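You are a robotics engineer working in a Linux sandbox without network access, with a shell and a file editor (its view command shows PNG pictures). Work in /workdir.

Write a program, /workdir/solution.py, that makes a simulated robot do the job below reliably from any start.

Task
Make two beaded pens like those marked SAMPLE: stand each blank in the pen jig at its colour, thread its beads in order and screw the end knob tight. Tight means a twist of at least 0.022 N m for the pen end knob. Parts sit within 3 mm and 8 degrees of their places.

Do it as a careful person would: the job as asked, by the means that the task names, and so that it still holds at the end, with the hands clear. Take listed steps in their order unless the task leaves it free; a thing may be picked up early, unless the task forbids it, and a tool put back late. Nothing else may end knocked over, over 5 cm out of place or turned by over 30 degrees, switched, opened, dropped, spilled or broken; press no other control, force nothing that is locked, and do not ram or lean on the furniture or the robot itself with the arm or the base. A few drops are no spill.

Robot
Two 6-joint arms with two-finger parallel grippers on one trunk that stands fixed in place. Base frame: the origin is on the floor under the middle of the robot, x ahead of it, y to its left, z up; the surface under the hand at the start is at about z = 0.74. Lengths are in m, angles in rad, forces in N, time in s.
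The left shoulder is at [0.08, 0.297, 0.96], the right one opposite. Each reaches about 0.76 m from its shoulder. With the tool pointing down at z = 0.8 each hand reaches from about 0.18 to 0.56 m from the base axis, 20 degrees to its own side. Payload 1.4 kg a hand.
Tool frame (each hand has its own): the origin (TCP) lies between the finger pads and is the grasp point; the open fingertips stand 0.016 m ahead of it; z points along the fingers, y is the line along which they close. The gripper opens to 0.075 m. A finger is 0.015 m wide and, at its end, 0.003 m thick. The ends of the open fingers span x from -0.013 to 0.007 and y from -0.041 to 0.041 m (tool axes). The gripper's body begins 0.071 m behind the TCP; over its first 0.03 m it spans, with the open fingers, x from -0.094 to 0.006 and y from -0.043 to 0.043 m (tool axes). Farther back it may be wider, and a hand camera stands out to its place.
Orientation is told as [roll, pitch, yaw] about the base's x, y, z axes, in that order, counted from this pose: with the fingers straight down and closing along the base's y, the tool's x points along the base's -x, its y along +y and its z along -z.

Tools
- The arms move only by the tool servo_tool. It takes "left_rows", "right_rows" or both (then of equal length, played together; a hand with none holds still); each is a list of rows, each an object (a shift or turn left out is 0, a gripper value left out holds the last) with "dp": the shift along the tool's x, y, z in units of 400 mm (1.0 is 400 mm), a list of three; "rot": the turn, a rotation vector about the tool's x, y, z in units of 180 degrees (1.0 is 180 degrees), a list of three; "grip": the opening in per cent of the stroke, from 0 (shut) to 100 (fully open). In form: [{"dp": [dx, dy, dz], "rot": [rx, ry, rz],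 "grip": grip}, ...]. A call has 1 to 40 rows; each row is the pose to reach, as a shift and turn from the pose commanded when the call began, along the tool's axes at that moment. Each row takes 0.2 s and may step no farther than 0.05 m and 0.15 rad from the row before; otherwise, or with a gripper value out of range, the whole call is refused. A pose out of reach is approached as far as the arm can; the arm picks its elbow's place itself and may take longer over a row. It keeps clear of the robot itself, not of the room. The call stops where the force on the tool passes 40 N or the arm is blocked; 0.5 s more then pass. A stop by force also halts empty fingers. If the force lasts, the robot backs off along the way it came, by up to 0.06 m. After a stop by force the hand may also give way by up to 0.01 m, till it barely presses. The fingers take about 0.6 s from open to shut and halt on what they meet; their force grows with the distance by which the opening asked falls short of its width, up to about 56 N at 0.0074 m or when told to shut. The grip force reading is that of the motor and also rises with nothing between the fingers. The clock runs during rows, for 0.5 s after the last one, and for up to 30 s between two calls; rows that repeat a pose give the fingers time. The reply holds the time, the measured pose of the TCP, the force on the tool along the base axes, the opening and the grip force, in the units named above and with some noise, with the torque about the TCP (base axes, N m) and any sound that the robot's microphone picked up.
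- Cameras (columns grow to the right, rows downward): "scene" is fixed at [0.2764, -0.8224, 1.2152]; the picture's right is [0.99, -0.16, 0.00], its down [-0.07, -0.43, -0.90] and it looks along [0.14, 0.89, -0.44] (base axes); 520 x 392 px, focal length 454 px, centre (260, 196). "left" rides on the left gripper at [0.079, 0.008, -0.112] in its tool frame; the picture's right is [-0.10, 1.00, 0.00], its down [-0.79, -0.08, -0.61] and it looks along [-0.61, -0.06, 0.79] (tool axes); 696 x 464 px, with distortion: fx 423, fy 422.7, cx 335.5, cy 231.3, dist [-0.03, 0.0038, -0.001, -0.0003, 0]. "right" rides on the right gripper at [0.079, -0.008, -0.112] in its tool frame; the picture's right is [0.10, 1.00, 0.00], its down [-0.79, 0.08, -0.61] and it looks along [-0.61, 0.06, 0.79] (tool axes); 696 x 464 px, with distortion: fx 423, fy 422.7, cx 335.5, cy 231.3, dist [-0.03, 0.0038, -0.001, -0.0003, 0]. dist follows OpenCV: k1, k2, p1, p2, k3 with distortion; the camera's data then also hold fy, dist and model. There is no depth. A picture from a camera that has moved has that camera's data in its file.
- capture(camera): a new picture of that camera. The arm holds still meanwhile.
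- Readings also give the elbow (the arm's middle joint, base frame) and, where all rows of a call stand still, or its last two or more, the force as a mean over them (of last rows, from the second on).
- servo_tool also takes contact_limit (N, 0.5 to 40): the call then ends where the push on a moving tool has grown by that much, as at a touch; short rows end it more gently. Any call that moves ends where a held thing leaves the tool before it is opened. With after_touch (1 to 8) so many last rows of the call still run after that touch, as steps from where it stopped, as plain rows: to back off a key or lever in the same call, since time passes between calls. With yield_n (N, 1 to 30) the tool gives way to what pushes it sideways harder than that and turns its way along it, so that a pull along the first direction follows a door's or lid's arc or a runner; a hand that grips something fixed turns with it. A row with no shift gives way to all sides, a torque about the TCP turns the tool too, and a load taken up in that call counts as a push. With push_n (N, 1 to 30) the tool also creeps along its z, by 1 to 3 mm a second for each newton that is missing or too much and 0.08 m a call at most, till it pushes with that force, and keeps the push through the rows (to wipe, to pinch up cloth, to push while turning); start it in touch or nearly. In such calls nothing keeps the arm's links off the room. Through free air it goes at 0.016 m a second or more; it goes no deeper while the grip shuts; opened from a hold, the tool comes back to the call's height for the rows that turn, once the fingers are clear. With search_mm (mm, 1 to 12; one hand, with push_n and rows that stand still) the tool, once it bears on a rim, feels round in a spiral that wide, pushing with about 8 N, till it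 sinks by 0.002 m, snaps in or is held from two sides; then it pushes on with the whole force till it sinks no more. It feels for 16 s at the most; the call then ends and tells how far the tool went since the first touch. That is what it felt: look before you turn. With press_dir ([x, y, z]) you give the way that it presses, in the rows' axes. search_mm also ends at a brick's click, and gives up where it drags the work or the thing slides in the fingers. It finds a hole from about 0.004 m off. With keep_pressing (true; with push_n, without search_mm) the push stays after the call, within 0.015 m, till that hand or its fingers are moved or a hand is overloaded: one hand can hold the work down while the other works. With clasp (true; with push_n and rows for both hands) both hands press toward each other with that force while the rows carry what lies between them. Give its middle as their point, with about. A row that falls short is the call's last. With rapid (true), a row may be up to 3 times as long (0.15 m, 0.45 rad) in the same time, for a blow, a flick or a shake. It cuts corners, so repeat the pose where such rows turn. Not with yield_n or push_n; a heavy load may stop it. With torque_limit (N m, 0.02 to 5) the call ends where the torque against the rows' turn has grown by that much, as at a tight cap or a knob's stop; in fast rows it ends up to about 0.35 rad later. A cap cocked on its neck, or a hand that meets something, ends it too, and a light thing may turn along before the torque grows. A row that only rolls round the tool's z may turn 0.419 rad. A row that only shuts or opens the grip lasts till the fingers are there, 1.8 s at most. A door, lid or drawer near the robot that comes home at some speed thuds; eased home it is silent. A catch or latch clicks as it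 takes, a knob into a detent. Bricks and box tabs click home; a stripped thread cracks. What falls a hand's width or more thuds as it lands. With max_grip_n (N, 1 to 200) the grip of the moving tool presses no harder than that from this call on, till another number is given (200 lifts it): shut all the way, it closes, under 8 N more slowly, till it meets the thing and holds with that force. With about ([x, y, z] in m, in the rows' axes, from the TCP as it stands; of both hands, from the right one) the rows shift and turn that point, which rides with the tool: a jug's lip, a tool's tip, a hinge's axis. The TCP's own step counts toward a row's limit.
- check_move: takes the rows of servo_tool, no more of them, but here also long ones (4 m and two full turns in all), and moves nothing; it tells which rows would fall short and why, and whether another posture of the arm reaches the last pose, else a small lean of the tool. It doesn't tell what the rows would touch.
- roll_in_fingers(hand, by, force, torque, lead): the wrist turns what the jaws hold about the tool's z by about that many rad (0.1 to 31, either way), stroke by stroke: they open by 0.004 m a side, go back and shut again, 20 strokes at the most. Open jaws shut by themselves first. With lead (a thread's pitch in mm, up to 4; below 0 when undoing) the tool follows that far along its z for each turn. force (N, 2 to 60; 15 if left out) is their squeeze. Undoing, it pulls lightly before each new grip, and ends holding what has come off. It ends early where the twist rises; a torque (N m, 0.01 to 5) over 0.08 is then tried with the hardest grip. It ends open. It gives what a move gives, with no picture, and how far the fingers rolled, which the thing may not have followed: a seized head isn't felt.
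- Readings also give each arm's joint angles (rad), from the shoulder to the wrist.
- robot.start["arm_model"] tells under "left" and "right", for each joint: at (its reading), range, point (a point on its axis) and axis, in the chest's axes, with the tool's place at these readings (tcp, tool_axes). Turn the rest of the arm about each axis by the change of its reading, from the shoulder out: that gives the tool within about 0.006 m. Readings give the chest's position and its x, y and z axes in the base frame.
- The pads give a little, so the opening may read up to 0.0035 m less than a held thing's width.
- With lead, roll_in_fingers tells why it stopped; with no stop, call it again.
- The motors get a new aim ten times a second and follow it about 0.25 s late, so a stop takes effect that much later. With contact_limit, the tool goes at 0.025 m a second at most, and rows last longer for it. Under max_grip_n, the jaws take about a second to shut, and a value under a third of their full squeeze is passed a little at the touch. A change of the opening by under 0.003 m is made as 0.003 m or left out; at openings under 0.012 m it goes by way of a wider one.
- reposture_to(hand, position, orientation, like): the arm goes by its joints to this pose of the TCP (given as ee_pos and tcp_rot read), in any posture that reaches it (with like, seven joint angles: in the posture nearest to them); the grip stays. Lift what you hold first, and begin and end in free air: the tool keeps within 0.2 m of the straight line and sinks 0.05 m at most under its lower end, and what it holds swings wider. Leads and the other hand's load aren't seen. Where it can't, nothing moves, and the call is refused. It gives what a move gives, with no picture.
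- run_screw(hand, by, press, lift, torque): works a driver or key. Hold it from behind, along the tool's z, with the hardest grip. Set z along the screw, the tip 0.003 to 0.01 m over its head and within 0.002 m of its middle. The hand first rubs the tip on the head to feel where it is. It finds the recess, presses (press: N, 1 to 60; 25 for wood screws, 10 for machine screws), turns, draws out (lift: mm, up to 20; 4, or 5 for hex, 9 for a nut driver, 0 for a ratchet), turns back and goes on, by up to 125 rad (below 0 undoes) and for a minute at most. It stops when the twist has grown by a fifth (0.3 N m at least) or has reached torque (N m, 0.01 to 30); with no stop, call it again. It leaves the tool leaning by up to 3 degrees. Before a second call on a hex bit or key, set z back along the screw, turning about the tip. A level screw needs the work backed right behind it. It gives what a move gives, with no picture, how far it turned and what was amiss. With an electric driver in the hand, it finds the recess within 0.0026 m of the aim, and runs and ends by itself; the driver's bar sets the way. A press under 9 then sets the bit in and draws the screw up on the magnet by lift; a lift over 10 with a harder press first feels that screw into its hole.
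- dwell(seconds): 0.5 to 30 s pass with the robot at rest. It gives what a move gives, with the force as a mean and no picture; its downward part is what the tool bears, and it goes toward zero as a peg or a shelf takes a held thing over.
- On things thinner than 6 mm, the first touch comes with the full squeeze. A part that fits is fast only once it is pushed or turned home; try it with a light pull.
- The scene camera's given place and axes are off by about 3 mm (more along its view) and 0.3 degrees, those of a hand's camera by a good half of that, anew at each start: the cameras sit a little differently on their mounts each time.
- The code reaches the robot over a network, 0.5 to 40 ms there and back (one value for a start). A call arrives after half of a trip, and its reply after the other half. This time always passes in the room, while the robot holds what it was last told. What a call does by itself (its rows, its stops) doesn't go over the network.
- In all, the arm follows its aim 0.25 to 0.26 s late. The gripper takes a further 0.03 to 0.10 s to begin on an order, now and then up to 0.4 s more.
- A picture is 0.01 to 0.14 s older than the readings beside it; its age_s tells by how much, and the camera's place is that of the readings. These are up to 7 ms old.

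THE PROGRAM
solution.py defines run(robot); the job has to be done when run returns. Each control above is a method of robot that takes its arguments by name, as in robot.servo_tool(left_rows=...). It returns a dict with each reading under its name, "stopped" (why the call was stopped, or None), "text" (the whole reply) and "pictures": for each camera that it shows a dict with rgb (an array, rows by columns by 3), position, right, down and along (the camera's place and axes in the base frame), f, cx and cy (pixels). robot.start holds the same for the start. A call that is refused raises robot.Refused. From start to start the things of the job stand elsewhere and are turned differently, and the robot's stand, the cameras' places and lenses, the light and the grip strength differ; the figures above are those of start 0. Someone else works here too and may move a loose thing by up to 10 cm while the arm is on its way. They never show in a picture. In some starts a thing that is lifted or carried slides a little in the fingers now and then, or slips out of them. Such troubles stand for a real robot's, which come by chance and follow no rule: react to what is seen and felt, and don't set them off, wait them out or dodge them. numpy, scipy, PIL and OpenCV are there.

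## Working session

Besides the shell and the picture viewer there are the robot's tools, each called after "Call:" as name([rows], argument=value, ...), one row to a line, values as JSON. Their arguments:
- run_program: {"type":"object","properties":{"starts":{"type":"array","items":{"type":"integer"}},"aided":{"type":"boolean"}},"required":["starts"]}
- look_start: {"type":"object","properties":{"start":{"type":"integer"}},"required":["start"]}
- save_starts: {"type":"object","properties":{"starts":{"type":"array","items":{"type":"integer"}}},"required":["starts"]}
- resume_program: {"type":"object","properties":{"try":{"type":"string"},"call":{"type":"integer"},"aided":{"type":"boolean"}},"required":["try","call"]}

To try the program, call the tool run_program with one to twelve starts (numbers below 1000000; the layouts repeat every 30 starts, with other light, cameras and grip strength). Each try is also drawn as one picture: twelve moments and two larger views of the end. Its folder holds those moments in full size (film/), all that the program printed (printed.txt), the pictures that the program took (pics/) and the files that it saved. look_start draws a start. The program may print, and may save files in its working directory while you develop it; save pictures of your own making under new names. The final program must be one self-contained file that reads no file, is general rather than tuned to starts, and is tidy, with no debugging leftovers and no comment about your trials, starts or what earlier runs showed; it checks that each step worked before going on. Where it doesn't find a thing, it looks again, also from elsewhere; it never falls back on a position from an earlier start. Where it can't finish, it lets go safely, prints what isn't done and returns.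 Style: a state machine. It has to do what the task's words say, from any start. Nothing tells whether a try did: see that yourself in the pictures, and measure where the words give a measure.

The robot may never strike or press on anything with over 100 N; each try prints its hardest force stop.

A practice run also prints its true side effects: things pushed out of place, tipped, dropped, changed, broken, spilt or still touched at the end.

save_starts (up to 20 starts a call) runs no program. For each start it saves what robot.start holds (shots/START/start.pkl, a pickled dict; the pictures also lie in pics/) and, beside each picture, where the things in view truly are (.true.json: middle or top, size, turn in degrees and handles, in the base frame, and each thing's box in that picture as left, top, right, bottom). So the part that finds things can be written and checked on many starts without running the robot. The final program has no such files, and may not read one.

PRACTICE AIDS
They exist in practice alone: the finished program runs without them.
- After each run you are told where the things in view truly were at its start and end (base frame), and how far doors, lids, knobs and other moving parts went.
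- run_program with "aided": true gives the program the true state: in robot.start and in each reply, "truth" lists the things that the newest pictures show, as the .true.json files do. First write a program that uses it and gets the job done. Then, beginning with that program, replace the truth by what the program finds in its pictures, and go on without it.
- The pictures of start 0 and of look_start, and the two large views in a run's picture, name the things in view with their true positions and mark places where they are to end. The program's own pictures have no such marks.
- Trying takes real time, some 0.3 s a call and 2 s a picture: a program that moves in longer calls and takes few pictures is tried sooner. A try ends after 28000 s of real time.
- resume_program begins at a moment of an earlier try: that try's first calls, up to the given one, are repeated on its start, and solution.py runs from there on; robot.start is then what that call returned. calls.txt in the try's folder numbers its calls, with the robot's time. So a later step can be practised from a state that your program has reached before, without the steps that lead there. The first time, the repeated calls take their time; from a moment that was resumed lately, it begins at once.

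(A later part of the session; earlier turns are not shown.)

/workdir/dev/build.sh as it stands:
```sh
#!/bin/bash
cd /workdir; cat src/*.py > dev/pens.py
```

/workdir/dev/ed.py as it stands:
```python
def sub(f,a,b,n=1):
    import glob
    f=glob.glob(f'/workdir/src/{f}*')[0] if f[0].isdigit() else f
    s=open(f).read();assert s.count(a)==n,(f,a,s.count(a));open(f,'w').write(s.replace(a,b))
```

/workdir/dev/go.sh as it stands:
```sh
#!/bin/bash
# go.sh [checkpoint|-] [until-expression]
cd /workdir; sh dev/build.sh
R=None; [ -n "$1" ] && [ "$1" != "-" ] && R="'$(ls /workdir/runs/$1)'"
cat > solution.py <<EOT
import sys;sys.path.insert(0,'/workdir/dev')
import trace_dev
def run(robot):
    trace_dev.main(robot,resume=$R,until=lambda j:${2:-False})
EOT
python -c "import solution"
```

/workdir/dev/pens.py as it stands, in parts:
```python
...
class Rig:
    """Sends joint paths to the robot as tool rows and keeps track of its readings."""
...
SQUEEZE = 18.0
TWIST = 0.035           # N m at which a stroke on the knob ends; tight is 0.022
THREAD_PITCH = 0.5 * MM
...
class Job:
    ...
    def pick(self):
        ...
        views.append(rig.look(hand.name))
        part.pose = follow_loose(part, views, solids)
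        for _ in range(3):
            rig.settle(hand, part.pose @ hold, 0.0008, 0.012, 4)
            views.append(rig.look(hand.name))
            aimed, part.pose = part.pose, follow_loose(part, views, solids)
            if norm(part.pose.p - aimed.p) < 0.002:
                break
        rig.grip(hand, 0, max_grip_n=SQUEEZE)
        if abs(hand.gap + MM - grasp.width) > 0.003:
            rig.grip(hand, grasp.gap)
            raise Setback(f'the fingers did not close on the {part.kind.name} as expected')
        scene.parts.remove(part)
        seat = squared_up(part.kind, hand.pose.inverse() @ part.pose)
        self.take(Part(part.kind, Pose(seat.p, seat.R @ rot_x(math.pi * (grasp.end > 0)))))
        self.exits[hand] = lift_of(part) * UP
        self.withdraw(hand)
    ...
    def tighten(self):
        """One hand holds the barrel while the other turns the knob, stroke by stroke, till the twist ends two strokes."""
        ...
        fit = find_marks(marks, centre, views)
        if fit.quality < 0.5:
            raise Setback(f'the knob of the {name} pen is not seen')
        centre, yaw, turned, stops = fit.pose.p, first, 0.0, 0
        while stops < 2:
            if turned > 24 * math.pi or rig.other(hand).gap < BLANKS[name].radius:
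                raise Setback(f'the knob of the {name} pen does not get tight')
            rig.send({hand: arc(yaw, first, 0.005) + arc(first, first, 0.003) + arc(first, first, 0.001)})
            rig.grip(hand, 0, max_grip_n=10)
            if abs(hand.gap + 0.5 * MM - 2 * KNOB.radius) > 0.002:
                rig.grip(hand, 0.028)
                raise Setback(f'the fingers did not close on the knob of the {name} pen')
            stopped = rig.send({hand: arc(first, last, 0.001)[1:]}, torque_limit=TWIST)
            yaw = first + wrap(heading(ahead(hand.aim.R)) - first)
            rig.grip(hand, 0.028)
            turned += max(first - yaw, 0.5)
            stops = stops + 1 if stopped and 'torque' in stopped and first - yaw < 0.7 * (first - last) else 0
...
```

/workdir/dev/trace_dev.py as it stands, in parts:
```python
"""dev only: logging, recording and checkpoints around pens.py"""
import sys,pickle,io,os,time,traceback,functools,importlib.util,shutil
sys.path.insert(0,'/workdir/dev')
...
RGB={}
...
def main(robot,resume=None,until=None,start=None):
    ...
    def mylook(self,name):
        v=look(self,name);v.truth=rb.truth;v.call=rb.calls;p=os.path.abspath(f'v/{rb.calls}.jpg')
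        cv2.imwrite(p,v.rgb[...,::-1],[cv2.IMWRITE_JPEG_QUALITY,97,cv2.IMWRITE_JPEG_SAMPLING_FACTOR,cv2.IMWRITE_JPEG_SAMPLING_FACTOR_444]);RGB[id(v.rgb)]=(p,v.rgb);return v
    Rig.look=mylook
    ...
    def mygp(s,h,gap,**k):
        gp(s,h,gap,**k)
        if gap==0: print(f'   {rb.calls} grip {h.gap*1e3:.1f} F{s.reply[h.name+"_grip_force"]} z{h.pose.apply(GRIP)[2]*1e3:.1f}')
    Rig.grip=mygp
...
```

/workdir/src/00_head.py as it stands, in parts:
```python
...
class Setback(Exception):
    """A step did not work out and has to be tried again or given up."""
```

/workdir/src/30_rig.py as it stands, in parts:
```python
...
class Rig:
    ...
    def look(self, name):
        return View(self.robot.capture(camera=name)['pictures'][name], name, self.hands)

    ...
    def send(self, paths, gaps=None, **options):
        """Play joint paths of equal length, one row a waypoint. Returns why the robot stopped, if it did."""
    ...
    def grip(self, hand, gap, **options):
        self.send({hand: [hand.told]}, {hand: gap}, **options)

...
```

```bash
cd /workdir && cut -c1-220 runs/033_start9/log.txt | head -50; awk '$2=="r"' runs/033_start9/moves.txt | sed -n '3,14p;70,95p' | cut -c1-200
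```

```text
== 630 tighten ('pink', 6) t0 real0
   633 find_marks pink blank q1.16 seen1.00 d[-0.9 -0.8  0. ] at[ 497.3 -105.2  795. ]
   637 settle n3 miss[1.  0.4 1.5]
   638 grip 11.1 F20.0 z804.8
   647 find_marks pink ball q0.89 seen0.52 d[ 1.2 -1.3  1.2] at[ 499.4 -105.6  916. ]
   649 grip 13.5 F12.2 z918.8
   653 grip 13.5 F12.4 z916.5
   657 grip 13.5 F6.9 z916.7
   661 grip 13.5 F11.0 z918.1
   665 grip 13.5 F12.6 z917.9
   669 grip 13.5 F7.2 z918.5
   673 grip 13.2 F12.9 z917.3
   677 grip 13.5 F7.0 z918.9
   681 grip 13.2 F12.7 z917.5
   685 grip 13.5 F12.4 z916.7
   689 grip 13.5 F6.6 z916.8
   693 grip 13.5 F12.4 z917.6
   697 grip 13.2 F12.1 z918.5
   701 grip 13.5 F7.9 z917.4
   705 grip 13.5 F11.2 z918.0
   709 grip 13.2 F13.0 z919.6
   713 grip 13.5 F12.4 z917.0
   717 grip 13.2 F12.1 z918.3
   721 grip 13.2 F11.9 z918.7
   STOP 722 stopped in row 12 (right hand): the torque grew by the amount asked; the commanded pose is now the measured on
   TEXT 722 stopped in row 12 (right hand): the torque grew by the amount asked; the commanded pose is now the measured one
   725 grip 13.2 F12.2 z918.9
   STOP 726 stopped in row 2 (right hand): the torque grew by the amount asked; the commanded pose is now the measured one
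   TEXT 726 stopped in row 2 (right hand): the torque grew by the amount asked; the commanded pose is now the measured one
The pink pen is done.
Not done: the teal pen lacks end knob.
644 r 10 t852.5 grip [ 497.7 -104.6  938.2] lag [-0.6 -0.3  3.3] dq [0.07, -0.52, 0.12, 0.15, -0.09, 0.32] gap28.4 F [2.2, 1.0, 1.4] 
646 r 18 t856.7 grip [ 497.  -103.5  938.1] lag [-1.4  0.9  3.3] dq [0.09, -0.94, 0.91, -0.56, 0.17, 0.31] gap28.4 F [8.1, 2.9, 3.0] 
648 r 3 t858.1 grip [ 498.8 -103.4  919.5] lag [-0.7  2.2  2.4] dq [0.21, -0.58, 0.47, -0.48, 0.17, 0.4] gap28.4 F [1.3, 0.6, 1.3] 
649 r 1 t860.3 grip [ 498.7 -103.1  918.8] lag [-0.8  2.5  1.8] dq [0.25, -0.04, -0.32, 0.24, 0.03, 0.04] gap13.5 F [-1.3, -0.1, -0.4] {'max_grip_n': 10}
650 r 16 t867.7 grip [ 500.8 -106.2  918.8] lag [ 1.3 -0.6  1.8] dq [-0.15, -0.31, 0.19, -0.42, -0.41, -0.4] gap13.5 F [1.5, -1.0, -0.2] {'torque_limit': 0.035}
651 r 1 t868.6 grip [ 500.7 -106.2  918.1] lag [ 1.2 -0.6  1. ] dq [-0.15, -0.34, 0.41, -0.58, -0.34, 0.11] gap28.4 F [1.1, -0.1, 0.2] 
652 r 19 t872.9 grip [ 498.7 -103.7  919.3] lag [-0.8  1.9  2.2] dq [0.24, -0.84, 0.96, -0.89, 0.33, 0.49] gap28.4 F [5.0, 0.9, 2.0] 
653 r 1 t875.2 grip [ 498.4 -103.1  916.5] lag [-1.1  2.5 -0.5] dq [0.23, -0.32, 0.69, -0.65, 0.07, 0.26] gap13.5 F [-1.9, -0.2, -0.2] {'max_grip_n': 10}
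654 r 16 t881.3 grip [ 500.5 -106.5  916.8] lag [ 1.  -1.  -0.3] dq [-0.13, -0.25, 0.55, -0.73, -0.24, -0.11] gap13.5 F [4.4, 2.2, 0.1] {'torque_limit': 0.035}
655 r 1 t882.7 grip [ 500.6 -106.4  916.5] lag [ 1.1 -0.9 -0.5] dq [-0.18, -0.2, 0.5, -0.73, -0.26, -0.13] gap28.4 F [1.5, 0.3, 0.5] 
656 r 19 t887.0 grip [ 497.8 -103.4  921.1] lag [-1.8  2.2  4.1] dq [0.2, -0.87, 0.64, -0.3, 0.01, 0.13] gap28.4 F [0.9, -0.1, -0.2] 
657 r 1 t888.7 grip [ 497.9 -103.5  916.7] lag [-1.6  2.1 -0.3] dq [0.23, -0.5, 0.95, -0.73, 0.07, 0.26] gap13.5 F [-1.3, 0.2, -0.4] {'max_grip_n': 10}
713 r 1 t1092.4 grip [ 498.3 -103.9  917. ] lag [-1.3  1.7 -0.1] dq [0.16, -0.48, 0.87, -0.65, 0.09, -0.0] gap13.5 F [-1.3, -0.1, 0.3] {'max_grip_n': 10}
714 r 16 t1098.9 grip [ 499.6 -106.3  916.8] lag [ 0.1 -0.8 -0.3] dq [-0.09, -0.52, 0.97, -0.99, -0.39, -0.22] gap13.5 F [-2.9, -3.4, -0.2] {'torque_limit': 0.035}
715 r 1 t1099.8 grip [ 499.5 -106.   917.1] lag [-0.  -0.4  0.1] dq [0.05, -0.55, 1.01, -1.05, -0.1, -0.25] gap28.4 F [0.0, -0.1, -0.2] 
716 r 19 t1104.2 grip [ 498.1 -103.7  920.7] lag [-1.4  1.9  3.6] dq [0.15, -0.48, 0.05, 0.13, -0.02, 0.18] gap28.4 F [-1.6, 0.4, -0.1] 
717 r 1 t1106.4 grip [ 498.4 -103.7  918.3] lag [-1.2  1.9  1.2] dq [0.13, -0.58, 0.78, -0.6, -0.01, 0.15] gap13.2 F [-0.8, -1.3, -0.2] {'max_grip_n': 10}
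718 r 16 t1113.1 grip [ 500.2 -106.4  918. ] lag [ 0.7 -0.8  1. ] dq [0.02, -0.46, 0.68, -0.75, 0.12, 0.15] gap13.2 F [-7.6, -6.2, 0.3] {'torque_limit': 0.035}
719 r 1 t1114.4 grip [ 500.2 -106.1  918.3] lag [ 0.7 -0.5  1.3] dq [-0.07, -0.5, 0.67, -0.76, 0.02, 0.11] gap28.4 F [0.3, -0.9, -0.6] 
720 r 19 t1118.8 grip [ 498.8 -103.2  922.4] lag [-0.8  2.4  5.3] dq [0.24, -0.31, -0.67, 0.62, 0.14, 0.07] gap28.4 F [-1.1, 0.2, -0.6] 
721 r 1 t1121.0 grip [ 498.4 -103.4  918.7] lag [-1.1  2.2  1.6] dq [0.21, -0.39, 0.33, -0.21, 0.09, -0.0] gap13.2 F [2.7, 1.3, 0.8] {'max_grip_n': 10}
722 r 16 t1127.1 grip [ 501.2 -106.3  918.6] lag [ 0.4 -0.9  0. ] dq [0.0, 0.0, 0.0, 0.0, 0.0, 0.0] gap13.2 F [2.0, 1.5, 0.2] {'torque_limit': 0.035}
723 r 1 t1128.1 grip [ 501.2 -106.4  918.4] lag [ 0.4 -0.9 -0.2] dq [0.01, 0.08, -0.09, 0.08, -0.0, -0.16] gap28.4 F [-0.2, 0.9, 0.2] 
724 r 14 t1131.4 grip [ 498.5 -103.1  920.6] lag [-1.   2.5  3.5] dq [0.25, -0.47, 0.04, 0.01, 0.12, 0.09] gap28.4 F [0.0, 0.5, 0.3] 
725 r 1 t1133.6 grip [ 498.6 -102.9  918.9] lag [-0.9  2.7  1.9] dq [0.22, -0.1, -0.24, 0.21, -0.04, -0.16] gap13.2 F [2.1, 0.9, 1.9] {'max_grip_n': 10}
726 r 16 t1134.7 grip [ 498.9 -103.4  919. ] lag [ 0.1 -0.2  0. ] dq [0.0, 0.0, 0.0, 0.0, 0.0, 0.0] gap13.2 F [-2.1, -0.2, -0.5] {'torque_limit': 0.035}
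727 r 1 t1135.6 grip [ 499.  -103.4  919. ] lag [ 0.2 -0.1 -0. ] dq [0.02, 0.01, 0.0, -0.04, 0.0, 0.04] gap28.4 F [0.7, -0.4, -0.1] 
728 r 7 t1137.6 grip [ 499.2 -103.4  955. ] lag [ 0.3 -0.2  0.9] dq [0.06, -0.14, 0.04, -0.08, 0.05, 0.05] gap28.4 F [-3.3, -0.5, -1.2] 
729 r 13 t1140.8 grip [ 297.5 -330.7  996.5] lag [ 2.7 -0.5  0. ] dq [-0.23, 0.49, -0.36, -0.22, -0.31, -0.71] gap28.4 F [1.4, 0.4, 0.8] 
```

```bash
cd /workdir && ls runs/033_start9/ck; cat > solution.py <<'EOF'
import sys;sys.path.insert(0,'/workdir/dev')
import trace_dev,re
from trace_dev import *
def start(job):
    rig=job.rig;job.step=('pink',6);send=Rig.send
    L=[(0.02,10),(0.02,10),(0.03,10),(0.04,15),(0.05,15),(0.06,20),(0.08,25),(0.12,30),(0.18,40)]
    def show(tag):
        v=rig.look('right');k=[t for t in v.truth if 'knob' in t['name'] and abs(t['centre'][1]+0.106)<0.01 and t['centre'][0]<0.52]
        v=rig.look('left');b=[t for t in v.truth if 'pink pen' in t['name'] and t['centre'][0]<0.52]
        print('MEAS',tag,[{a:t[a] for a in t if a not in('box','size','name')} for t in k+b],flush=True)
    def mysend(s,paths,gaps=None,**o):
        if 'torque_limit' not in o: return send(s,paths,gaps,**o)
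        if len(L)==9: show('before')
        if not L: raise Setback('end')
        lim,f=L.pop(0);(h,path),=paths.items()
        if f>10: s.grip(h,0,max_grip_n=f)
        fine=list(np.linspace(h.told,path[0],8)[1:])+list(np.linspace(path[0],path[1],8)[1:])+list(np.linspace(path[1],path[2],8)[1:])
        r=send(s,{h:fine},None,torque_limit=lim);show(f'{lim} {f} {r and r[:20]}');return None
    Rig.send=mysend
    try: job.tighten()
    except Setback as e: print(e)
def run(robot):
    trace_dev.main(robot,resume='/workdir/runs/033_start9/ck/731_choose.pkl',until=lambda j:True,start=start)
EOF
tail -n 3 runs/033_start9/calls.txt; head -n 3 runs/033_start9/calls.txt; wc -l runs/033_start9/calls.txt
```

```text
630_tighten.pkl
731_choose.pkl
729 1140.8 s servo_tool
730 1141.5 s reposture_to
731 1142.4 s servo_tool
1 2.6 s servo_tool
2 3.9 s servo_tool
3 3.9 s capture
731 runs/033_start9/calls.txt
```

Call:
resume_program(try="033_start9", call=731, aided=true)

```text
start 9: the program ran to its end; ended at 1235 s after 81 calls; force stops 0; side effects: pen blank pink is still touched; pen end1 is still touched; picture: runs/034_start9/film.png
truly, at the start (base frame, m): pink pen blank middle [0.717, -0.11, 0.827], turned -105.0 degrees; cream ball bead middle [0.41, -0.363, 0.756], turned -87.0 degrees; gold spacer bead middle [0.365, -0.412, 0.752], turned -87.0 degrees; red book bead middle [0.65, -0.01, 0.751], turned -122.0 degrees; gold spacer bead middle [0.38, -0.276, 0.752], turned -16.0 degrees; pink ball bead middle [0.454, -0.031, 0.748], turned -65.0 degrees; teal pen blank middle [0.733, -0.052, 0.827], turned -105.0 degrees; purple cube bead middle [0.499, 0.088, 0.755], turned -88.0 degrees; yellow daisy bead middle [0.424, -0.4, 0.753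], turned 20.0 degrees; white barrel bead middle [0.393, -0.182, 0.75], turned -73.0 degrees; gold spacer bead middle [0.359, -0.32, 0.752], turned -87.0 degrees; green ball bead middle [0.394, -0.088, 0.748], turned 157.0 degrees; pen end knob middle [0.516, 0.164, 0.756], turned 30.0 degrees; pen end knob middle [0.451, 0.087, 0.756], turned -88.0 degrees; blue ball bead middle [0.448, 0.179, 0.756], turned -88.0 degrees; bead board middle [0.385, -0.341, 0.746], turned -87.0 degrees
truly, at the end (base frame, m): pink pen blank middle [0.498, -0.106, 0.828], turned -156.0 degrees; cream ball bead middle [0.499, -0.106, 0.842], turned -85.0 degrees; gold spacer bead middle [0.498, -0.106, 0.854], turned -66.0 degrees; red book bead middle [0.498, -0.106, 0.869], turned 171.0 degrees; gold spacer bead middle [0.498, -0.107, 0.884], turned -7.0 degrees; pink ball bead middle [0.498, -0.108, 0.896], turned -126.0 degrees; teal pen blank middle [0.497, -0.175, 0.828], turned -105.0 degrees; purple cube bead middle [0.497, -0.175, 0.841], turned -83.0 degrees; yellow daisy bead middle [0.497, -0.174, 0.854], turned 56.0 degrees; green ball bead middle [0.497, -0.174, 0.896], turned 142.0 degrees; pen end knob middle [0.514, 0.162, 0.756], turned 30.0 degrees; pen end knob middle [0.498, -0.108, 0.913], turned -103.0 degrees; bead board middle [0.473, 0.109, 0.746], turned -89.0 degrees; pen blank holder middle [0.721, -0.082, 0.76], turned -104.0 degrees; bead board middle [0.381, -0.34, 0.746], turned -86.0 degrees; blue ball bead middle [0.447, 0.177, 0.756], turned -89.0 degrees
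MEAS before [{'centre': [0.498, -0.107, 0.913], 'yaw': -102.0, 'tilt': 1, 'foot_top_z': [0.905, 0.921]}, {'centre': [0.498, -0.106, 0.828], 'yaw': -15
MEAS 0.02 10 stopped in row 3 (ri [{'centre': [0.498, -0.107, 0.913], 'yaw': -103.0, 'tilt': 1, 'foot_top_z': [0.905, 0.921]}, {'centre': [0.498, -0.1
MEAS 0.02 10 stopped in row 3 (ri [{'centre': [0.498, -0.107, 0.913], 'yaw': -103.0, 'tilt': 1, 'foot_top_z': [0.905, 0.921]}, {'centre': [0.498, -0.1
MEAS 0.03 10 stopped in row 6 (ri [{'centre': [0.499, -0.107, 0.913], 'yaw': -102.0, 'tilt': 1, 'foot_top_z': [0.905, 0.921]}, {'centre': [0.498, -0.1
MEAS 0.04 15 stopped in row 4 (ri [{'centre': [0.499, -0.107, 0.913], 'yaw': -103.0, 'tilt': 1, 'foot_top_z': [0.905, 0.921]}, {'centre': [0.498, -0.1
MEAS 0.05 15 stopped in row 3 (ri [{'centre': [0.498, -0.107, 0.913], 'yaw': -102.0, 'tilt': 1, 'foot_top_z': [0.905, 0.921]}, {'centre': [0.498, -0.1
MEAS 0.06 20 stopped in row 3 (ri [{'centre': [0.498, -0.107, 0.913], 'yaw': -102.0, 'tilt': 1, 'foot_top_z': [0.905, 0.921]}, {'centre': [0.498, -0.1
MEAS 0.08 25 stopped in row 3 (ri [{'centre': [0.498, -0.107, 0.913], 'yaw': -103.0, 'tilt': 1, 'foot_top_z': [0.905, 0.921]}, {'centre': [0.498, -0.1
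SUM calls 812 t 1234 real 0 pens {'pink': 6, 'teal': 5} tight {'pink'} setbacks []
```

```bash
cd /workdir && grep -E "MEAS|SOUND|grip |TEXT" runs/034_start9/log.txt | sed -e "s/'centre': //g; s/'tilt[^}]*}//g" | cut -c1-190; grep torque runs/034_start9/moves.txt | cut -c1-30
```

```text
   739 grip 10.8 F28.8 z804.1
   750 grip 13.2 F12.2 z916.1
MEAS before [{[0.498, -0.107, 0.913], 'yaw': -102.0, , {[0.498, -0.106, 0.828], 'yaw': -156.0, ]
   TEXT 753 stopped in row 3 (right hand): the torque grew by the amount asked; the commanded pose is now the measured one
MEAS 0.02 10 stopped in row 3 (ri [{[0.498, -0.107, 0.913], 'yaw': -103.0, , {[0.498, -0.106, 0.828], 'yaw': -156.0, ]
   758 grip 13.2 F11.8 z914.9
   TEXT 759 stopped in row 3 (right hand): the torque grew by the amount asked; the commanded pose is now the measured one
MEAS 0.02 10 stopped in row 3 (ri [{[0.498, -0.107, 0.913], 'yaw': -103.0, , {[0.498, -0.106, 0.828], 'yaw': -156.0, ]
   764 grip 13.5 F6.5 z915.4
   TEXT 765 stopped in row 6 (right hand): the torque grew by the amount asked; the commanded pose is now the measured one
MEAS 0.03 10 stopped in row 6 (ri [{[0.499, -0.107, 0.913], 'yaw': -102.0, , {[0.498, -0.106, 0.828], 'yaw': -156.0, ]
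   770 grip 13.2 F10.7 z916.2
   771 grip 13.2 F11.4 z916.2
   TEXT 772 stopped in row 4 (right hand): the torque grew by the amount asked; the commanded pose is now the measured one
MEAS 0.04 15 stopped in row 4 (ri [{[0.499, -0.107, 0.913], 'yaw': -103.0, , {[0.498, -0.106, 0.828], 'yaw': -156.0, ]
   777 grip 13.2 F12.6 z915.1
   778 grip 13.2 F12.0 z915.1
   TEXT 779 stopped in row 3 (right hand): the torque grew by the amount asked; the commanded pose is now the measured one
MEAS 0.05 15 stopped in row 3 (ri [{[0.498, -0.107, 0.913], 'yaw': -102.0, , {[0.498, -0.106, 0.828], 'yaw': -155.0, ]
   784 grip 13.5 F6.6 z916.2
   785 grip 13.2 F16.1 z916.2
   TEXT 786 stopped in row 3 (right hand): the torque grew by the amount asked; the commanded pose is now the measured one
MEAS 0.06 20 stopped in row 3 (ri [{[0.498, -0.107, 0.913], 'yaw': -102.0, , {[0.498, -0.106, 0.828], 'yaw': -155.0, ]
   791 grip 13.2 F12.5 z915.6
   792 grip 13.0 F22.9 z915.6
   TEXT 793 stopped in row 3 (right hand): the torque grew by the amount asked; the commanded pose is now the measured one
MEAS 0.08 25 stopped in row 3 (ri [{[0.498, -0.107, 0.913], 'yaw': -103.0, , {[0.498, -0.106, 0.828], 'yaw': -155.0, ]
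   798 grip 13.2 F12.7 z915.5
   799 grip 13.0 F27.9 z915.6
   TEXT 800 stopped in row 9 (right hand): the torque grew by the amount asked; the commanded pose is now the measured one
MEAS 0.12 30 stopped in row 9 (ri [{[0.498, -0.107, 0.913], 'yaw': -103.0, , {[0.498, -0.106, 0.828], 'yaw': -156.0, ]
   805 grip 13.2 F12.7 z915.4
   806 grip 12.7 F34.2 z915.4
   TEXT 807 stopped in row 15 (right hand): the torque grew by the amount asked; the commanded pose is now the measured one
MEAS 0.18 40 stopped in row 15 (r [{[0.497, -0.108, 0.913], 'yaw': -103.0, , {[0.498, -0.106, 0.828], 'yaw': -156.0, ]
   812 grip 13.2 F12.5 z916.7
753 r 21 t1169.5 grip [ 499.  
759 r 21 t1175.0 grip [ 499.2 
765 r 21 t1181.4 grip [ 499.5 
772 r 21 t1187.9 grip [ 499.3 
779 r 21 t1194.3 grip [ 499.2 
786 r 21 t1200.7 grip [ 499.1 
793 r 21 t1207.8 grip [ 499.2 
800 r 21 t1217.6 grip [ 498.9 
807 r 21 t1229.8 grip [ 498.7 
```

```bash
cd /workdir && cat > /tmp/e.py <<'EOF'
import sys;sys.path.insert(0,'/workdir/dev')
from ed import sub
sub('80','TWIST = 0.035 ','TWIST = 0.045 ')
sub('80','rig.grip(hand, 0, max_grip_n=10)','rig.grip(hand, 0, max_grip_n=SQUEEZE)')
T='/workdir/dev/trace_dev.py'
sub(T,"RGB[id(v.rgb)]=(p,v.rgb);return v","RGB[id(v.rgb)]=(p,None);weakref.finalize(v.rgb,RGB.pop,id(v.rgb),None);return v")
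sub(T,"import sys,pickle,","import weakref,sys,pickle,")
sub(T,"        if gap==0: print(","        if gap==0 and (job.state.value!='tighten' or k.get('max_grip_n')==22): print(")
EOF
python /tmp/e.py; sh dev/go.sh - "sum(j.setbacks.values())>=5"; df -h /workdir | tail -1; du -sh runs
```

```text
/dev/vda        252G  4.7G   77G   6% /
3.1G	runs
```

Call:
run_program(starts=[30,31,33,35,37,48], aided=true)

```text
start 30: the program ran to its end; ended at 290 s after 191 calls; force stops 0; side effects: none; picture: runs/035_start30/film.png
truly, at the start (base frame, m): pink pen blank middle [0.628, 0.148, 0.827], turned -69.0 degrees; cream ball bead middle [0.507, -0.273, 0.756], turned -90.0 degrees; gold spacer bead middle [0.331, -0.286, 0.744], turned -99.0 degrees; red book bead middle [0.427, 0.199, 0.759], turned -85.0 degrees; gold spacer bead middle [0.435, -0.091, 0.744], turned 151.0 degrees; pink ball bead middle [0.433, 0.034, 0.748], turned 176.0 degrees; teal pen blank middle [0.606, 0.204, 0.827], turned -69.0 degrees; purple cube bead middle [0.431, 0.153, 0.755], turned -85.0 degrees; yellow daisy bead middle [0.397, -0.357, 0.745], turned 22.0 degrees; white barrel bead middle [0.39, -0.192, 0.75], turned 99.0 degrees; gold spacer bead middle [0.447, -0.168, 0.752], turned 131.0 degrees; green ball bead middle [0.623, 0.038, 0.748], turned 132.0 degrees; pen end knob middle [0.423, 0.244, 0.756], turned -85.0 degrees; pen end knob middle [0.383, 0.149, 0.756], turned -85.0 degrees; blue ball bead middle [0.375, 0.24, 0.756], turned -85.0 degrees; bead board middle [0.405, 0.174, 0.746], turned -85.0 degrees
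truly, at the end (base frame, m): pink pen blank middle [0.497, -0.005, 0.828], turned -123.0 degrees; cream ball bead middle [0.507, -0.273, 0.756], turned -90.0 degrees; red book bead middle [0.427, 0.199, 0.759], turned -85.0 degrees; pink ball bead middle [0.433, 0.034, 0.748], turned 176.0 degrees; teal pen blank middle [0.299, -0.026, 0.746], turned 113.0 degrees; purple cube bead middle [0.431, 0.153, 0.755], turned -85.0 degrees; yellow daisy bead middle [0.397, -0.357, 0.745], turned 22.0 degrees; green ball bead middle [0.623, 0.038, 0.748], turned 132.0 degrees; pen end knob middle [0.423, 0.244, 0.756], turned -85.0 degrees; pen end knob middle [0.383, 0.149, 0.756], turned -85.0 degrees; bead board middle [0.483, -0.25, 0.746], turned -90.0 degrees; orange cube bead middle [0.459, -0.273, 0.755], turned -90.0 degrees; bead board middle [0.405, 0.174, 0.746], turned -85.0 degrees; blue ball bead middle [0.375, 0.24, 0.756], turned -85.0 degrees; letter f block middle [0.453, 0.335, 0.752], turned -95.0 degrees; letter l block middle [0.453, 0.395, 0.752], turned -94.0 degrees
stand: the teal blank did not go into the jig
stand: the teal blank did not go into the jig
stand: the teal blank did not go into the jig
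stand: the teal blank did not go into the jig
inspect: no teal blank is in view
SUM calls 191 t 290 real 350 pens {'pink': 0} tight set() setbacks ["103:stand('teal', -1)", "117:stand('teal', -1)", "132:stand('teal', -1)", "153:stand('teal', -1)", "174:set_down('teal', -1)", "191:inspect('teal', -1)"]

start 31: the program ran to its end; ended at 1818 s after 1017 calls; force stops 0; side effects: none; picture: runs/035_start31/film.png
truly, at the start (base frame, m): pink pen blank middle [0.64, 0.003, 0.827], turned -89.0 degrees; cream ball bead middle [0.47, -0.26, 0.749], turned 15.0 degrees; gold spacer bead middle [0.368, -0.295, 0.752], turned -36.0 degrees; red book bead middle [0.543, 0.109, 0.751], turned 36.0 degrees; gold spacer bead middle [0.604, -0.115, 0.744], turned 174.0 degrees; pink ball bead middle [0.434, -0.049, 0.748], turned -141.0 degrees; teal pen blank middle [0.639, 0.063, 0.827], turned -89.0 degrees; purple cube bead middle [0.446, 0.069, 0.755], turned 180.0 degrees; yellow daisy bead middle [0.534, -0.414, 0.745], turned -87.0 degrees; white barrel bead middle [0.551, -0.202, 0.75], turned -9.0 degrees; gold spacer bead middle [0.355, -0.149, 0.752], turned 22.0 degrees; green ball bead middle [0.508, 0.036, 0.748], turned -17.0 degrees; pen end knob middle [0.546, 0.071, 0.748], turned -146.0 degrees; pen end knob middle [0.389, 0.086, 0.756], turned -82.0 degrees; blue ball bead middle [0.376, 0.178, 0.756], turned -82.0 degrees; bead board middle [0.41, 0.112, 0.746], turned -82.0 degrees
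truly, at the end (base frame, m): pink pen blank middle [0.498, -0.055, 0.828], turned 157.0 degrees; cream ball bead middle [0.495, -0.051, 0.842], turned 39.0 degrees; gold spacer bead middle [0.498, -0.055, 0.885], turned 33.0 degrees; red book bead middle [0.498, -0.056, 0.87], turned -47.0 degrees; gold spacer bead middle [0.496, -0.052, 0.855], turned 28.0 degrees; pink ball bead middle [0.498, -0.055, 0.897], turned -175.0 degrees; teal pen blank middle [0.499, -0.125, 0.828], turned -155.0 degrees; purple cube bead middle [0.499, -0.125, 0.841], turned 45.0 degrees; yellow daisy bead middle [0.499, -0.124, 0.854], turned -123.0 degrees; white barrel bead middle [0.499, -0.124, 0.869], turned -64.0 degrees; gold spacer bead middle [0.5, -0.124, 0.884], turned -53.0 degrees; green ball bead middle [0.5, -0.124, 0.896], turned -107.0 degrees; pen end knob middle [0.499, -0.124, 0.913], turned -170.0 degrees; pen end knob middle [0.498, -0.055, 0.913], turned -142.0 degrees; orange cube bead middle [0.36, -0.232, 0.755], turned -93.0 degrees; bead board middle [0.384, -0.21, 0.746], turned -93.0 degrees
thread: the right hand was stopped
inspect: the green ball is no longer where it was
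SUM calls 1017 t 1817 real 3544 pens {'pink': 6, 'teal': 6} tight {'pink', 'teal'} setbacks ["135:thread('pink', 0)", "344:inspect('teal', 4)"]

start 33: the program ran to its end; ended at 2009 s after 1239 calls; force stops 0; side effects: none; picture: runs/035_start33/film.png
truly, at the start (base frame, m): pink pen blank middle [0.666, 0.026, 0.827], turned -75.0 degrees; cream ball bead middle [0.389, -0.317, 0.756], turned -106.0 degrees; gold spacer bead middle [0.53, -0.37, 0.744], turned -114.0 degrees; red book bead middle [0.459, 0.084, 0.759], turned -132.0 degrees; gold spacer bead middle [0.592, -0.18, 0.744], turned -117.0 degrees; pink ball bead middle [0.348, -0.112, 0.748], turned -3.0 degrees; teal pen blank middle [0.65, 0.084, 0.827], turned -75.0 degrees; purple cube bead middle [0.421, 0.068, 0.755], turned 174.0 degrees; yellow daisy bead middle [0.538, -0.423, 0.745], turned -56.0 degrees; white barrel bead middle [0.372, -0.205, 0.758], turned 65.0 degrees; gold spacer bead middle [0.358, -0.249, 0.752], turned 179.0 degrees; green ball bead middle [0.486, -0.036, 0.748], turned -66.0 degrees; pen end knob middle [0.485, 0.134, 0.756], turned 132.0 degrees; pen end knob middle [0.374, 0.062, 0.756], turned 117.0 degrees; orange cube bead middle [0.343, -0.303, 0.755], turned -106.0 degrees; bead board middle [0.373, -0.288, 0.746], turned -106.0 degrees
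truly, at the end (base frame, m): pink pen blank middle [0.499, -0.105, 0.828], turned -113.0 degrees; cream ball bead middle [0.499, -0.106, 0.842], turned -114.0 degrees; gold spacer bead middle [0.496, -0.175, 0.884], turned -126.0 degrees; red book bead middle [0.499, -0.106, 0.869], turned 172.0 degrees; gold spacer bead middle [0.5, -0.106, 0.854], turned -174.0 degrees; pink ball bead middle [0.5, -0.107, 0.896], turned -42.0 degrees; teal pen blank middle [0.497, -0.174, 0.828], turned -115.0 degrees; purple cube bead middle [0.497, -0.174, 0.841], turned 162.0 degrees; yellow daisy bead middle [0.497, -0.175, 0.854], turned -78.0 degrees; white barrel bead middle [0.496, -0.175, 0.869], turned 24.0 degrees; gold spacer bead middle [0.499, -0.106, 0.884], turned 159.0 degrees; green ball bead middle [0.496, -0.175, 0.896], turned -53.0 degrees; pen end knob middle [0.496, -0.174, 0.913], turned 117.0 degrees; pen end knob middle [0.5, -0.106, 0.913], turned 115.0 degrees; orange cube bead middle [0.343, -0.303, 0.755], turned -106.0 degrees; bead board middle [0.372, -0.288, 0.746], turned -106.0 degrees
thread: the purple cube is not on its place
thread: the purple cube does not go on the rod
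thread: the purple cube is not on its place
SUM calls 1239 t 2009 real 2984 pens {'pink': 6, 'teal': 6} tight {'pink', 'teal'} setbacks ["307:thread('teal', 0)", "412:set_down('teal', 0)", "444:thread('teal', 0)", "619:thread('teal', 0)"]

start 35: the program ran to its end; ended at 2025 s after 1198 calls; force stops 0; side effects: none; picture: runs/035_start35/film.png
truly, at the start (base frame, m): pink pen blank middle [0.686, 0.018, 0.827], turned -77.0 degrees; cream ball bead middle [0.507, -0.323, 0.756], turned -90.0 degrees; gold spacer bead middle [0.426, -0.446, 0.744], turned 28.0 degrees; red book bead middle [0.498, 0.12, 0.749], turned 137.0 degrees; gold spacer bead middle [0.593, -0.18, 0.744], turned 55.0 degrees; pink ball bead middle [0.393, 0.007, 0.748], turned 147.0 degrees; teal pen blank middle [0.673, 0.077, 0.827], turned -77.0 degrees; purple cube bead middle [0.442, 0.115, 0.755], turned -110.0 degrees; yellow daisy bead middle [0.649, -0.378, 0.745], turned 109.0 degrees; white barrel bead middle [0.341, -0.261, 0.75], turned -56.0 degrees; gold spacer bead middle [0.416, -0.276, 0.744], turned 148.0 degrees; green ball bead middle [0.604, 0.031, 0.748], turned 135.0 degrees; pen end knob middle [0.483, 0.191, 0.756], turned 90.0 degrees; pen end knob middle [0.397, 0.131, 0.756], turned -110.0 degrees; blue ball bead middle [0.429, 0.218, 0.756], turned -110.0 degrees; bead board middle [0.427, 0.145, 0.746], turned -110.0 degrees
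truly, at the end (base frame, m): pink pen blank middle [0.497, -0.055, 0.828], turned -95.0 degrees; cream ball bead middle [0.497, -0.056, 0.842], turned -81.0 degrees; gold spacer bead middle [0.497, -0.056, 0.854], turned 62.0 degrees; red book bead middle [0.497, -0.056, 0.869], turned 83.0 degrees; gold spacer bead middle [0.497, -0.125, 0.884], turned 10.0 degrees; pink ball bead middle [0.496, -0.056, 0.896], turned 119.0 degrees; teal pen blank middle [0.497, -0.125, 0.828], turned -133.0 degrees; purple cube bead middle [0.497, -0.124, 0.841], turned 146.0 degrees; yellow daisy bead middle [0.497, -0.125, 0.854], turned 84.0 degrees; white barrel bead middle [0.497, -0.125, 0.869], turned -100.0 degrees; gold spacer bead middle [0.496, -0.056, 0.884], turned 162.0 degrees; green ball bead middle [0.497, -0.125, 0.896], turned 65.0 degrees; pen end knob middle [0.497, -0.124, 0.913], turned 70.0 degrees; pen end knob middle [0.496, -0.056, 0.913], turned -68.0 degrees; orange cube bead middle [0.458, -0.323, 0.755], turned -90.0 degrees; letter l block middle [0.453, 0.345, 0.752], turned -94.0 degrees
thread: the red book is not held as it should be
pick: the fingers did not close on the gold spacer as expected
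pick: the end knob is hidden
SUM calls 1198 t 2025 real 2851 pens {'pink': 6, 'teal': 6} tight {'pink', 'teal'} setbacks ["224:thread('pink', 2)", "419:pick('pink', 3)", "911:set_down('teal', 5)", "950:pick('teal', 5)"]

start 37: the program ran to its end; ended at 937 s after 652 calls; force stops 0; side effects: none; picture: runs/035_start37/film.png
truly, at the start (base frame, m): pink pen blank middle [0.67, 0.009, 0.827], turned -107.0 degrees; cream ball bead middle [0.457, -0.248, 0.756], turned -69.0 degrees; gold spacer bead middle [0.463, -0.306, 0.752], turned -110.0 degrees; red book bead middle [0.512, 0.19, 0.759], turned 139.0 degrees; gold spacer bead middle [0.536, -0.206, 0.744], turned 121.0 degrees; pink ball bead middle [0.425, 0.044, 0.748], turned -146.0 degrees; teal pen blank middle [0.688, 0.066, 0.827], turned -107.0 degrees; purple cube bead middle [0.486, 0.156, 0.755], turned -109.0 degrees; yellow daisy bead middle [0.438, -0.369, 0.745], turned -96.0 degrees; white barrel bead middle [0.44, -0.051, 0.75], turned -112.0 degrees; gold spacer bead middle [0.396, -0.222, 0.752], turned -69.0 degrees; green ball bead middle [0.565, -0.02, 0.748], turned 154.0 degrees; pen end knob middle [0.527, 0.231, 0.756], turned -26.0 degrees; pen end knob middle [0.44, 0.171, 0.756], turned -109.0 degrees; blue ball bead middle [0.47, 0.258, 0.756], turned -109.0 degrees; bead board middle [0.47, 0.185, 0.746], turned -109.0 degrees
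truly, at the end (base frame, m): pink pen blank middle [0.498, -0.005, 0.828], turned -104.0 degrees; cream ball bead middle [0.499, -0.005, 0.842], turned -50.0 degrees; gold spacer bead middle [0.498, -0.076, 0.884], turned -11.0 degrees; red book bead middle [0.498, -0.004, 0.869], turned 150.0 degrees; gold spacer bead middle [0.499, -0.004, 0.884], turned 145.0 degrees; pink ball bead middle [0.499, -0.004, 0.896], turned -141.0 degrees; teal pen blank middle [0.498, -0.075, 0.828], turned -124.0 degrees; purple cube bead middle [0.498, -0.075, 0.841], turned -123.0 degrees; yellow daisy bead middle [0.498, -0.075, 0.854], turned -59.0 degrees; white barrel bead middle [0.498, -0.076, 0.869], turned -97.0 degrees; gold spacer bead middle [0.498, -0.004, 0.854], turned -48.0 degrees; green ball bead middle [0.565, -0.02, 0.748], turned 154.0 degrees; pen end knob middle [0.527, 0.231, 0.756], turned -26.0 degrees; pen end knob middle [0.44, 0.172, 0.756], turned -109.0 degrees; bead board middle [0.424, -0.236, 0.746], turned -68.0 degrees; orange cube bead middle [0.41, -0.266, 0.755], turned -68.0 degrees
pick: the green ball is hidden
pick: the green ball is hidden
stand: the teal blank did not go into the jig
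pick: the fingers cannot get at the green ball
pick: the fingers cannot get at the green ball
SUM calls 652 t 937 real 910 pens {'pink': 5, 'teal': 4} tight set() setbacks ["56:pick('teal', 4)", "108:pick('teal', 4)", "214:stand('teal', -1)", "597:pick('teal', 4)", "652:pick('teal', 4)"]

start 48: the program ran to its end; ended at 835 s after 509 calls; force stops 1, the hardest at 43 N; side effects: none; picture: runs/035_start48/film.png
truly, at the start (base frame, m): pink pen blank middle [0.624, 0.057, 0.827], turned -124.0 degrees; cream ball bead middle [0.487, -0.341, 0.756], turned 23.0 degrees; gold spacer bead middle [0.446, -0.365, 0.752], turned -90.0 degrees; red book bead middle [0.459, 0.18, 0.759], turned -98.0 degrees; gold spacer bead middle [0.483, -0.169, 0.747], turned -131.0 degrees; pink ball bead middle [0.356, -0.001, 0.748], turned -103.0 degrees; teal pen blank middle [0.658, 0.107, 0.827], turned -124.0 degrees; purple cube bead middle [0.452, 0.134, 0.755], turned -98.0 degrees; yellow daisy bead middle [0.56, -0.349, 0.745], turned 147.0 degrees; white barrel bead middle [0.46, -0.145, 0.747], turned 156.0 degrees; gold spacer bead middle [0.269, -0.221, 0.744], turned 137.0 degrees; green ball bead middle [0.425, -0.073, 0.748], turned 96.0 degrees; pen end knob middle [0.545, 0.122, 0.748], turned -169.0 degrees; pen end knob middle [0.403, 0.151, 0.756], turned 167.0 degrees; bead board middle [0.432, 0.16, 0.746], turned -98.0 degrees; blue ball bead middle [0.418, 0.232, 0.756], turned -98.0 degrees
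truly, at the end (base frame, m): pink pen blank middle [0.497, -0.054, 0.828], turned -124.0 degrees; cream ball bead middle [0.497, -0.054, 0.842], turned 52.0 degrees; gold spacer bead middle [0.446, -0.365, 0.752], turned -90.0 degrees; red book bead middle [0.459, 0.179, 0.759], turned -98.0 degrees; gold spacer bead middle [0.316, -0.061, 0.744], turned -120.0 degrees; pink ball bead middle [0.356, -0.001, 0.748], turned -103.0 degrees; teal pen blank middle [0.499, -0.126, 0.828], turned -124.0 degrees; purple cube bead middle [0.5, -0.127, 0.841], turned -152.0 degrees; yellow daisy bead middle [0.5, -0.128, 0.854], turned -177.0 degrees; white barrel bead middle [0.267, -0.002, 0.748], turned -60.0 degrees; gold spacer bead middle [0.266, -0.218, 0.744], turned 146.0 degrees; green ball bead middle [0.425, -0.073, 0.748], turned 96.0 degrees; pen end knob middle [0.545, 0.122, 0.748], turned -169.0 degrees; pen end knob middle [0.403, 0.151, 0.756], turned 167.0 degrees; brass quoin middle [0.587, 0.405, 0.75], turned -90.0 degrees; type leaflet middle [0.797, 0.57, 0.873], turned -90.0 degrees
inspect: the cream ball is no longer where it was
inspect: the right hand was stopped: stopped in row 9 (right hand): the force on the tool passed its limit at 43 N (the readings are from after the st
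pick: the fingers did not close on the gold spacer as expected
inspect: no white barrel is in view
SUM calls 509 t 835 real 809 pens {'pink': 1, 'teal': 2} tight set() setbacks ["121:inspect('pink', 0)", "273:set_down('teal', 2)", "287:inspect('teal', 2)", "400:set_down('pink', 1)", "409:pick('pink', 1)", "509:inspect('teal', 2)"]
```

```bash
cd /workdir; ls; ls src dev; wc -l src/*; ls runs | tail -20
```

```text
dev
pics
runs
shots
solution.py
src
start0
tmp
dev:
__pycache__
base.py
build.sh
collect2.py
crop.py
data.py
ed.py
errs.py
errs2.py
go.sh
kfit.py
lg.sh
m.py
mont.py
ov.py
pens.py
recon.py
reheld.py
sfm.py
sfm2.py
sfm2show.py
tfix.py
tloc.py
tplan.py
tplan2.py
trace_dev.py
tscene.py
why.py
xp.py

src:
00_head.py
10_geom.py
20_arm.py
30_rig.py
40_calib.py
50_parts.py
60_scene.py
70_plan.py
75_look.py
80_job.py
    33 src/00_head.py
   100 src/10_geom.py
   235 src/20_arm.py
   310 src/30_rig.py
   134 src/40_calib.py
   280 src/50_parts.py
   352 src/60_scene.py
   274 src/70_plan.py
   111 src/75_look.py
   565 src/80_job.py
  2394 total
027_start18
027_start20
027_start22
027_start28
028_start3
028_start4
028_start7
028_start9
029_start9
030_start9
031_start9
032_start9
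033_start9
034_start9
035_start30
035_start31
035_start33
035_start35
035_start37
035_start48
```

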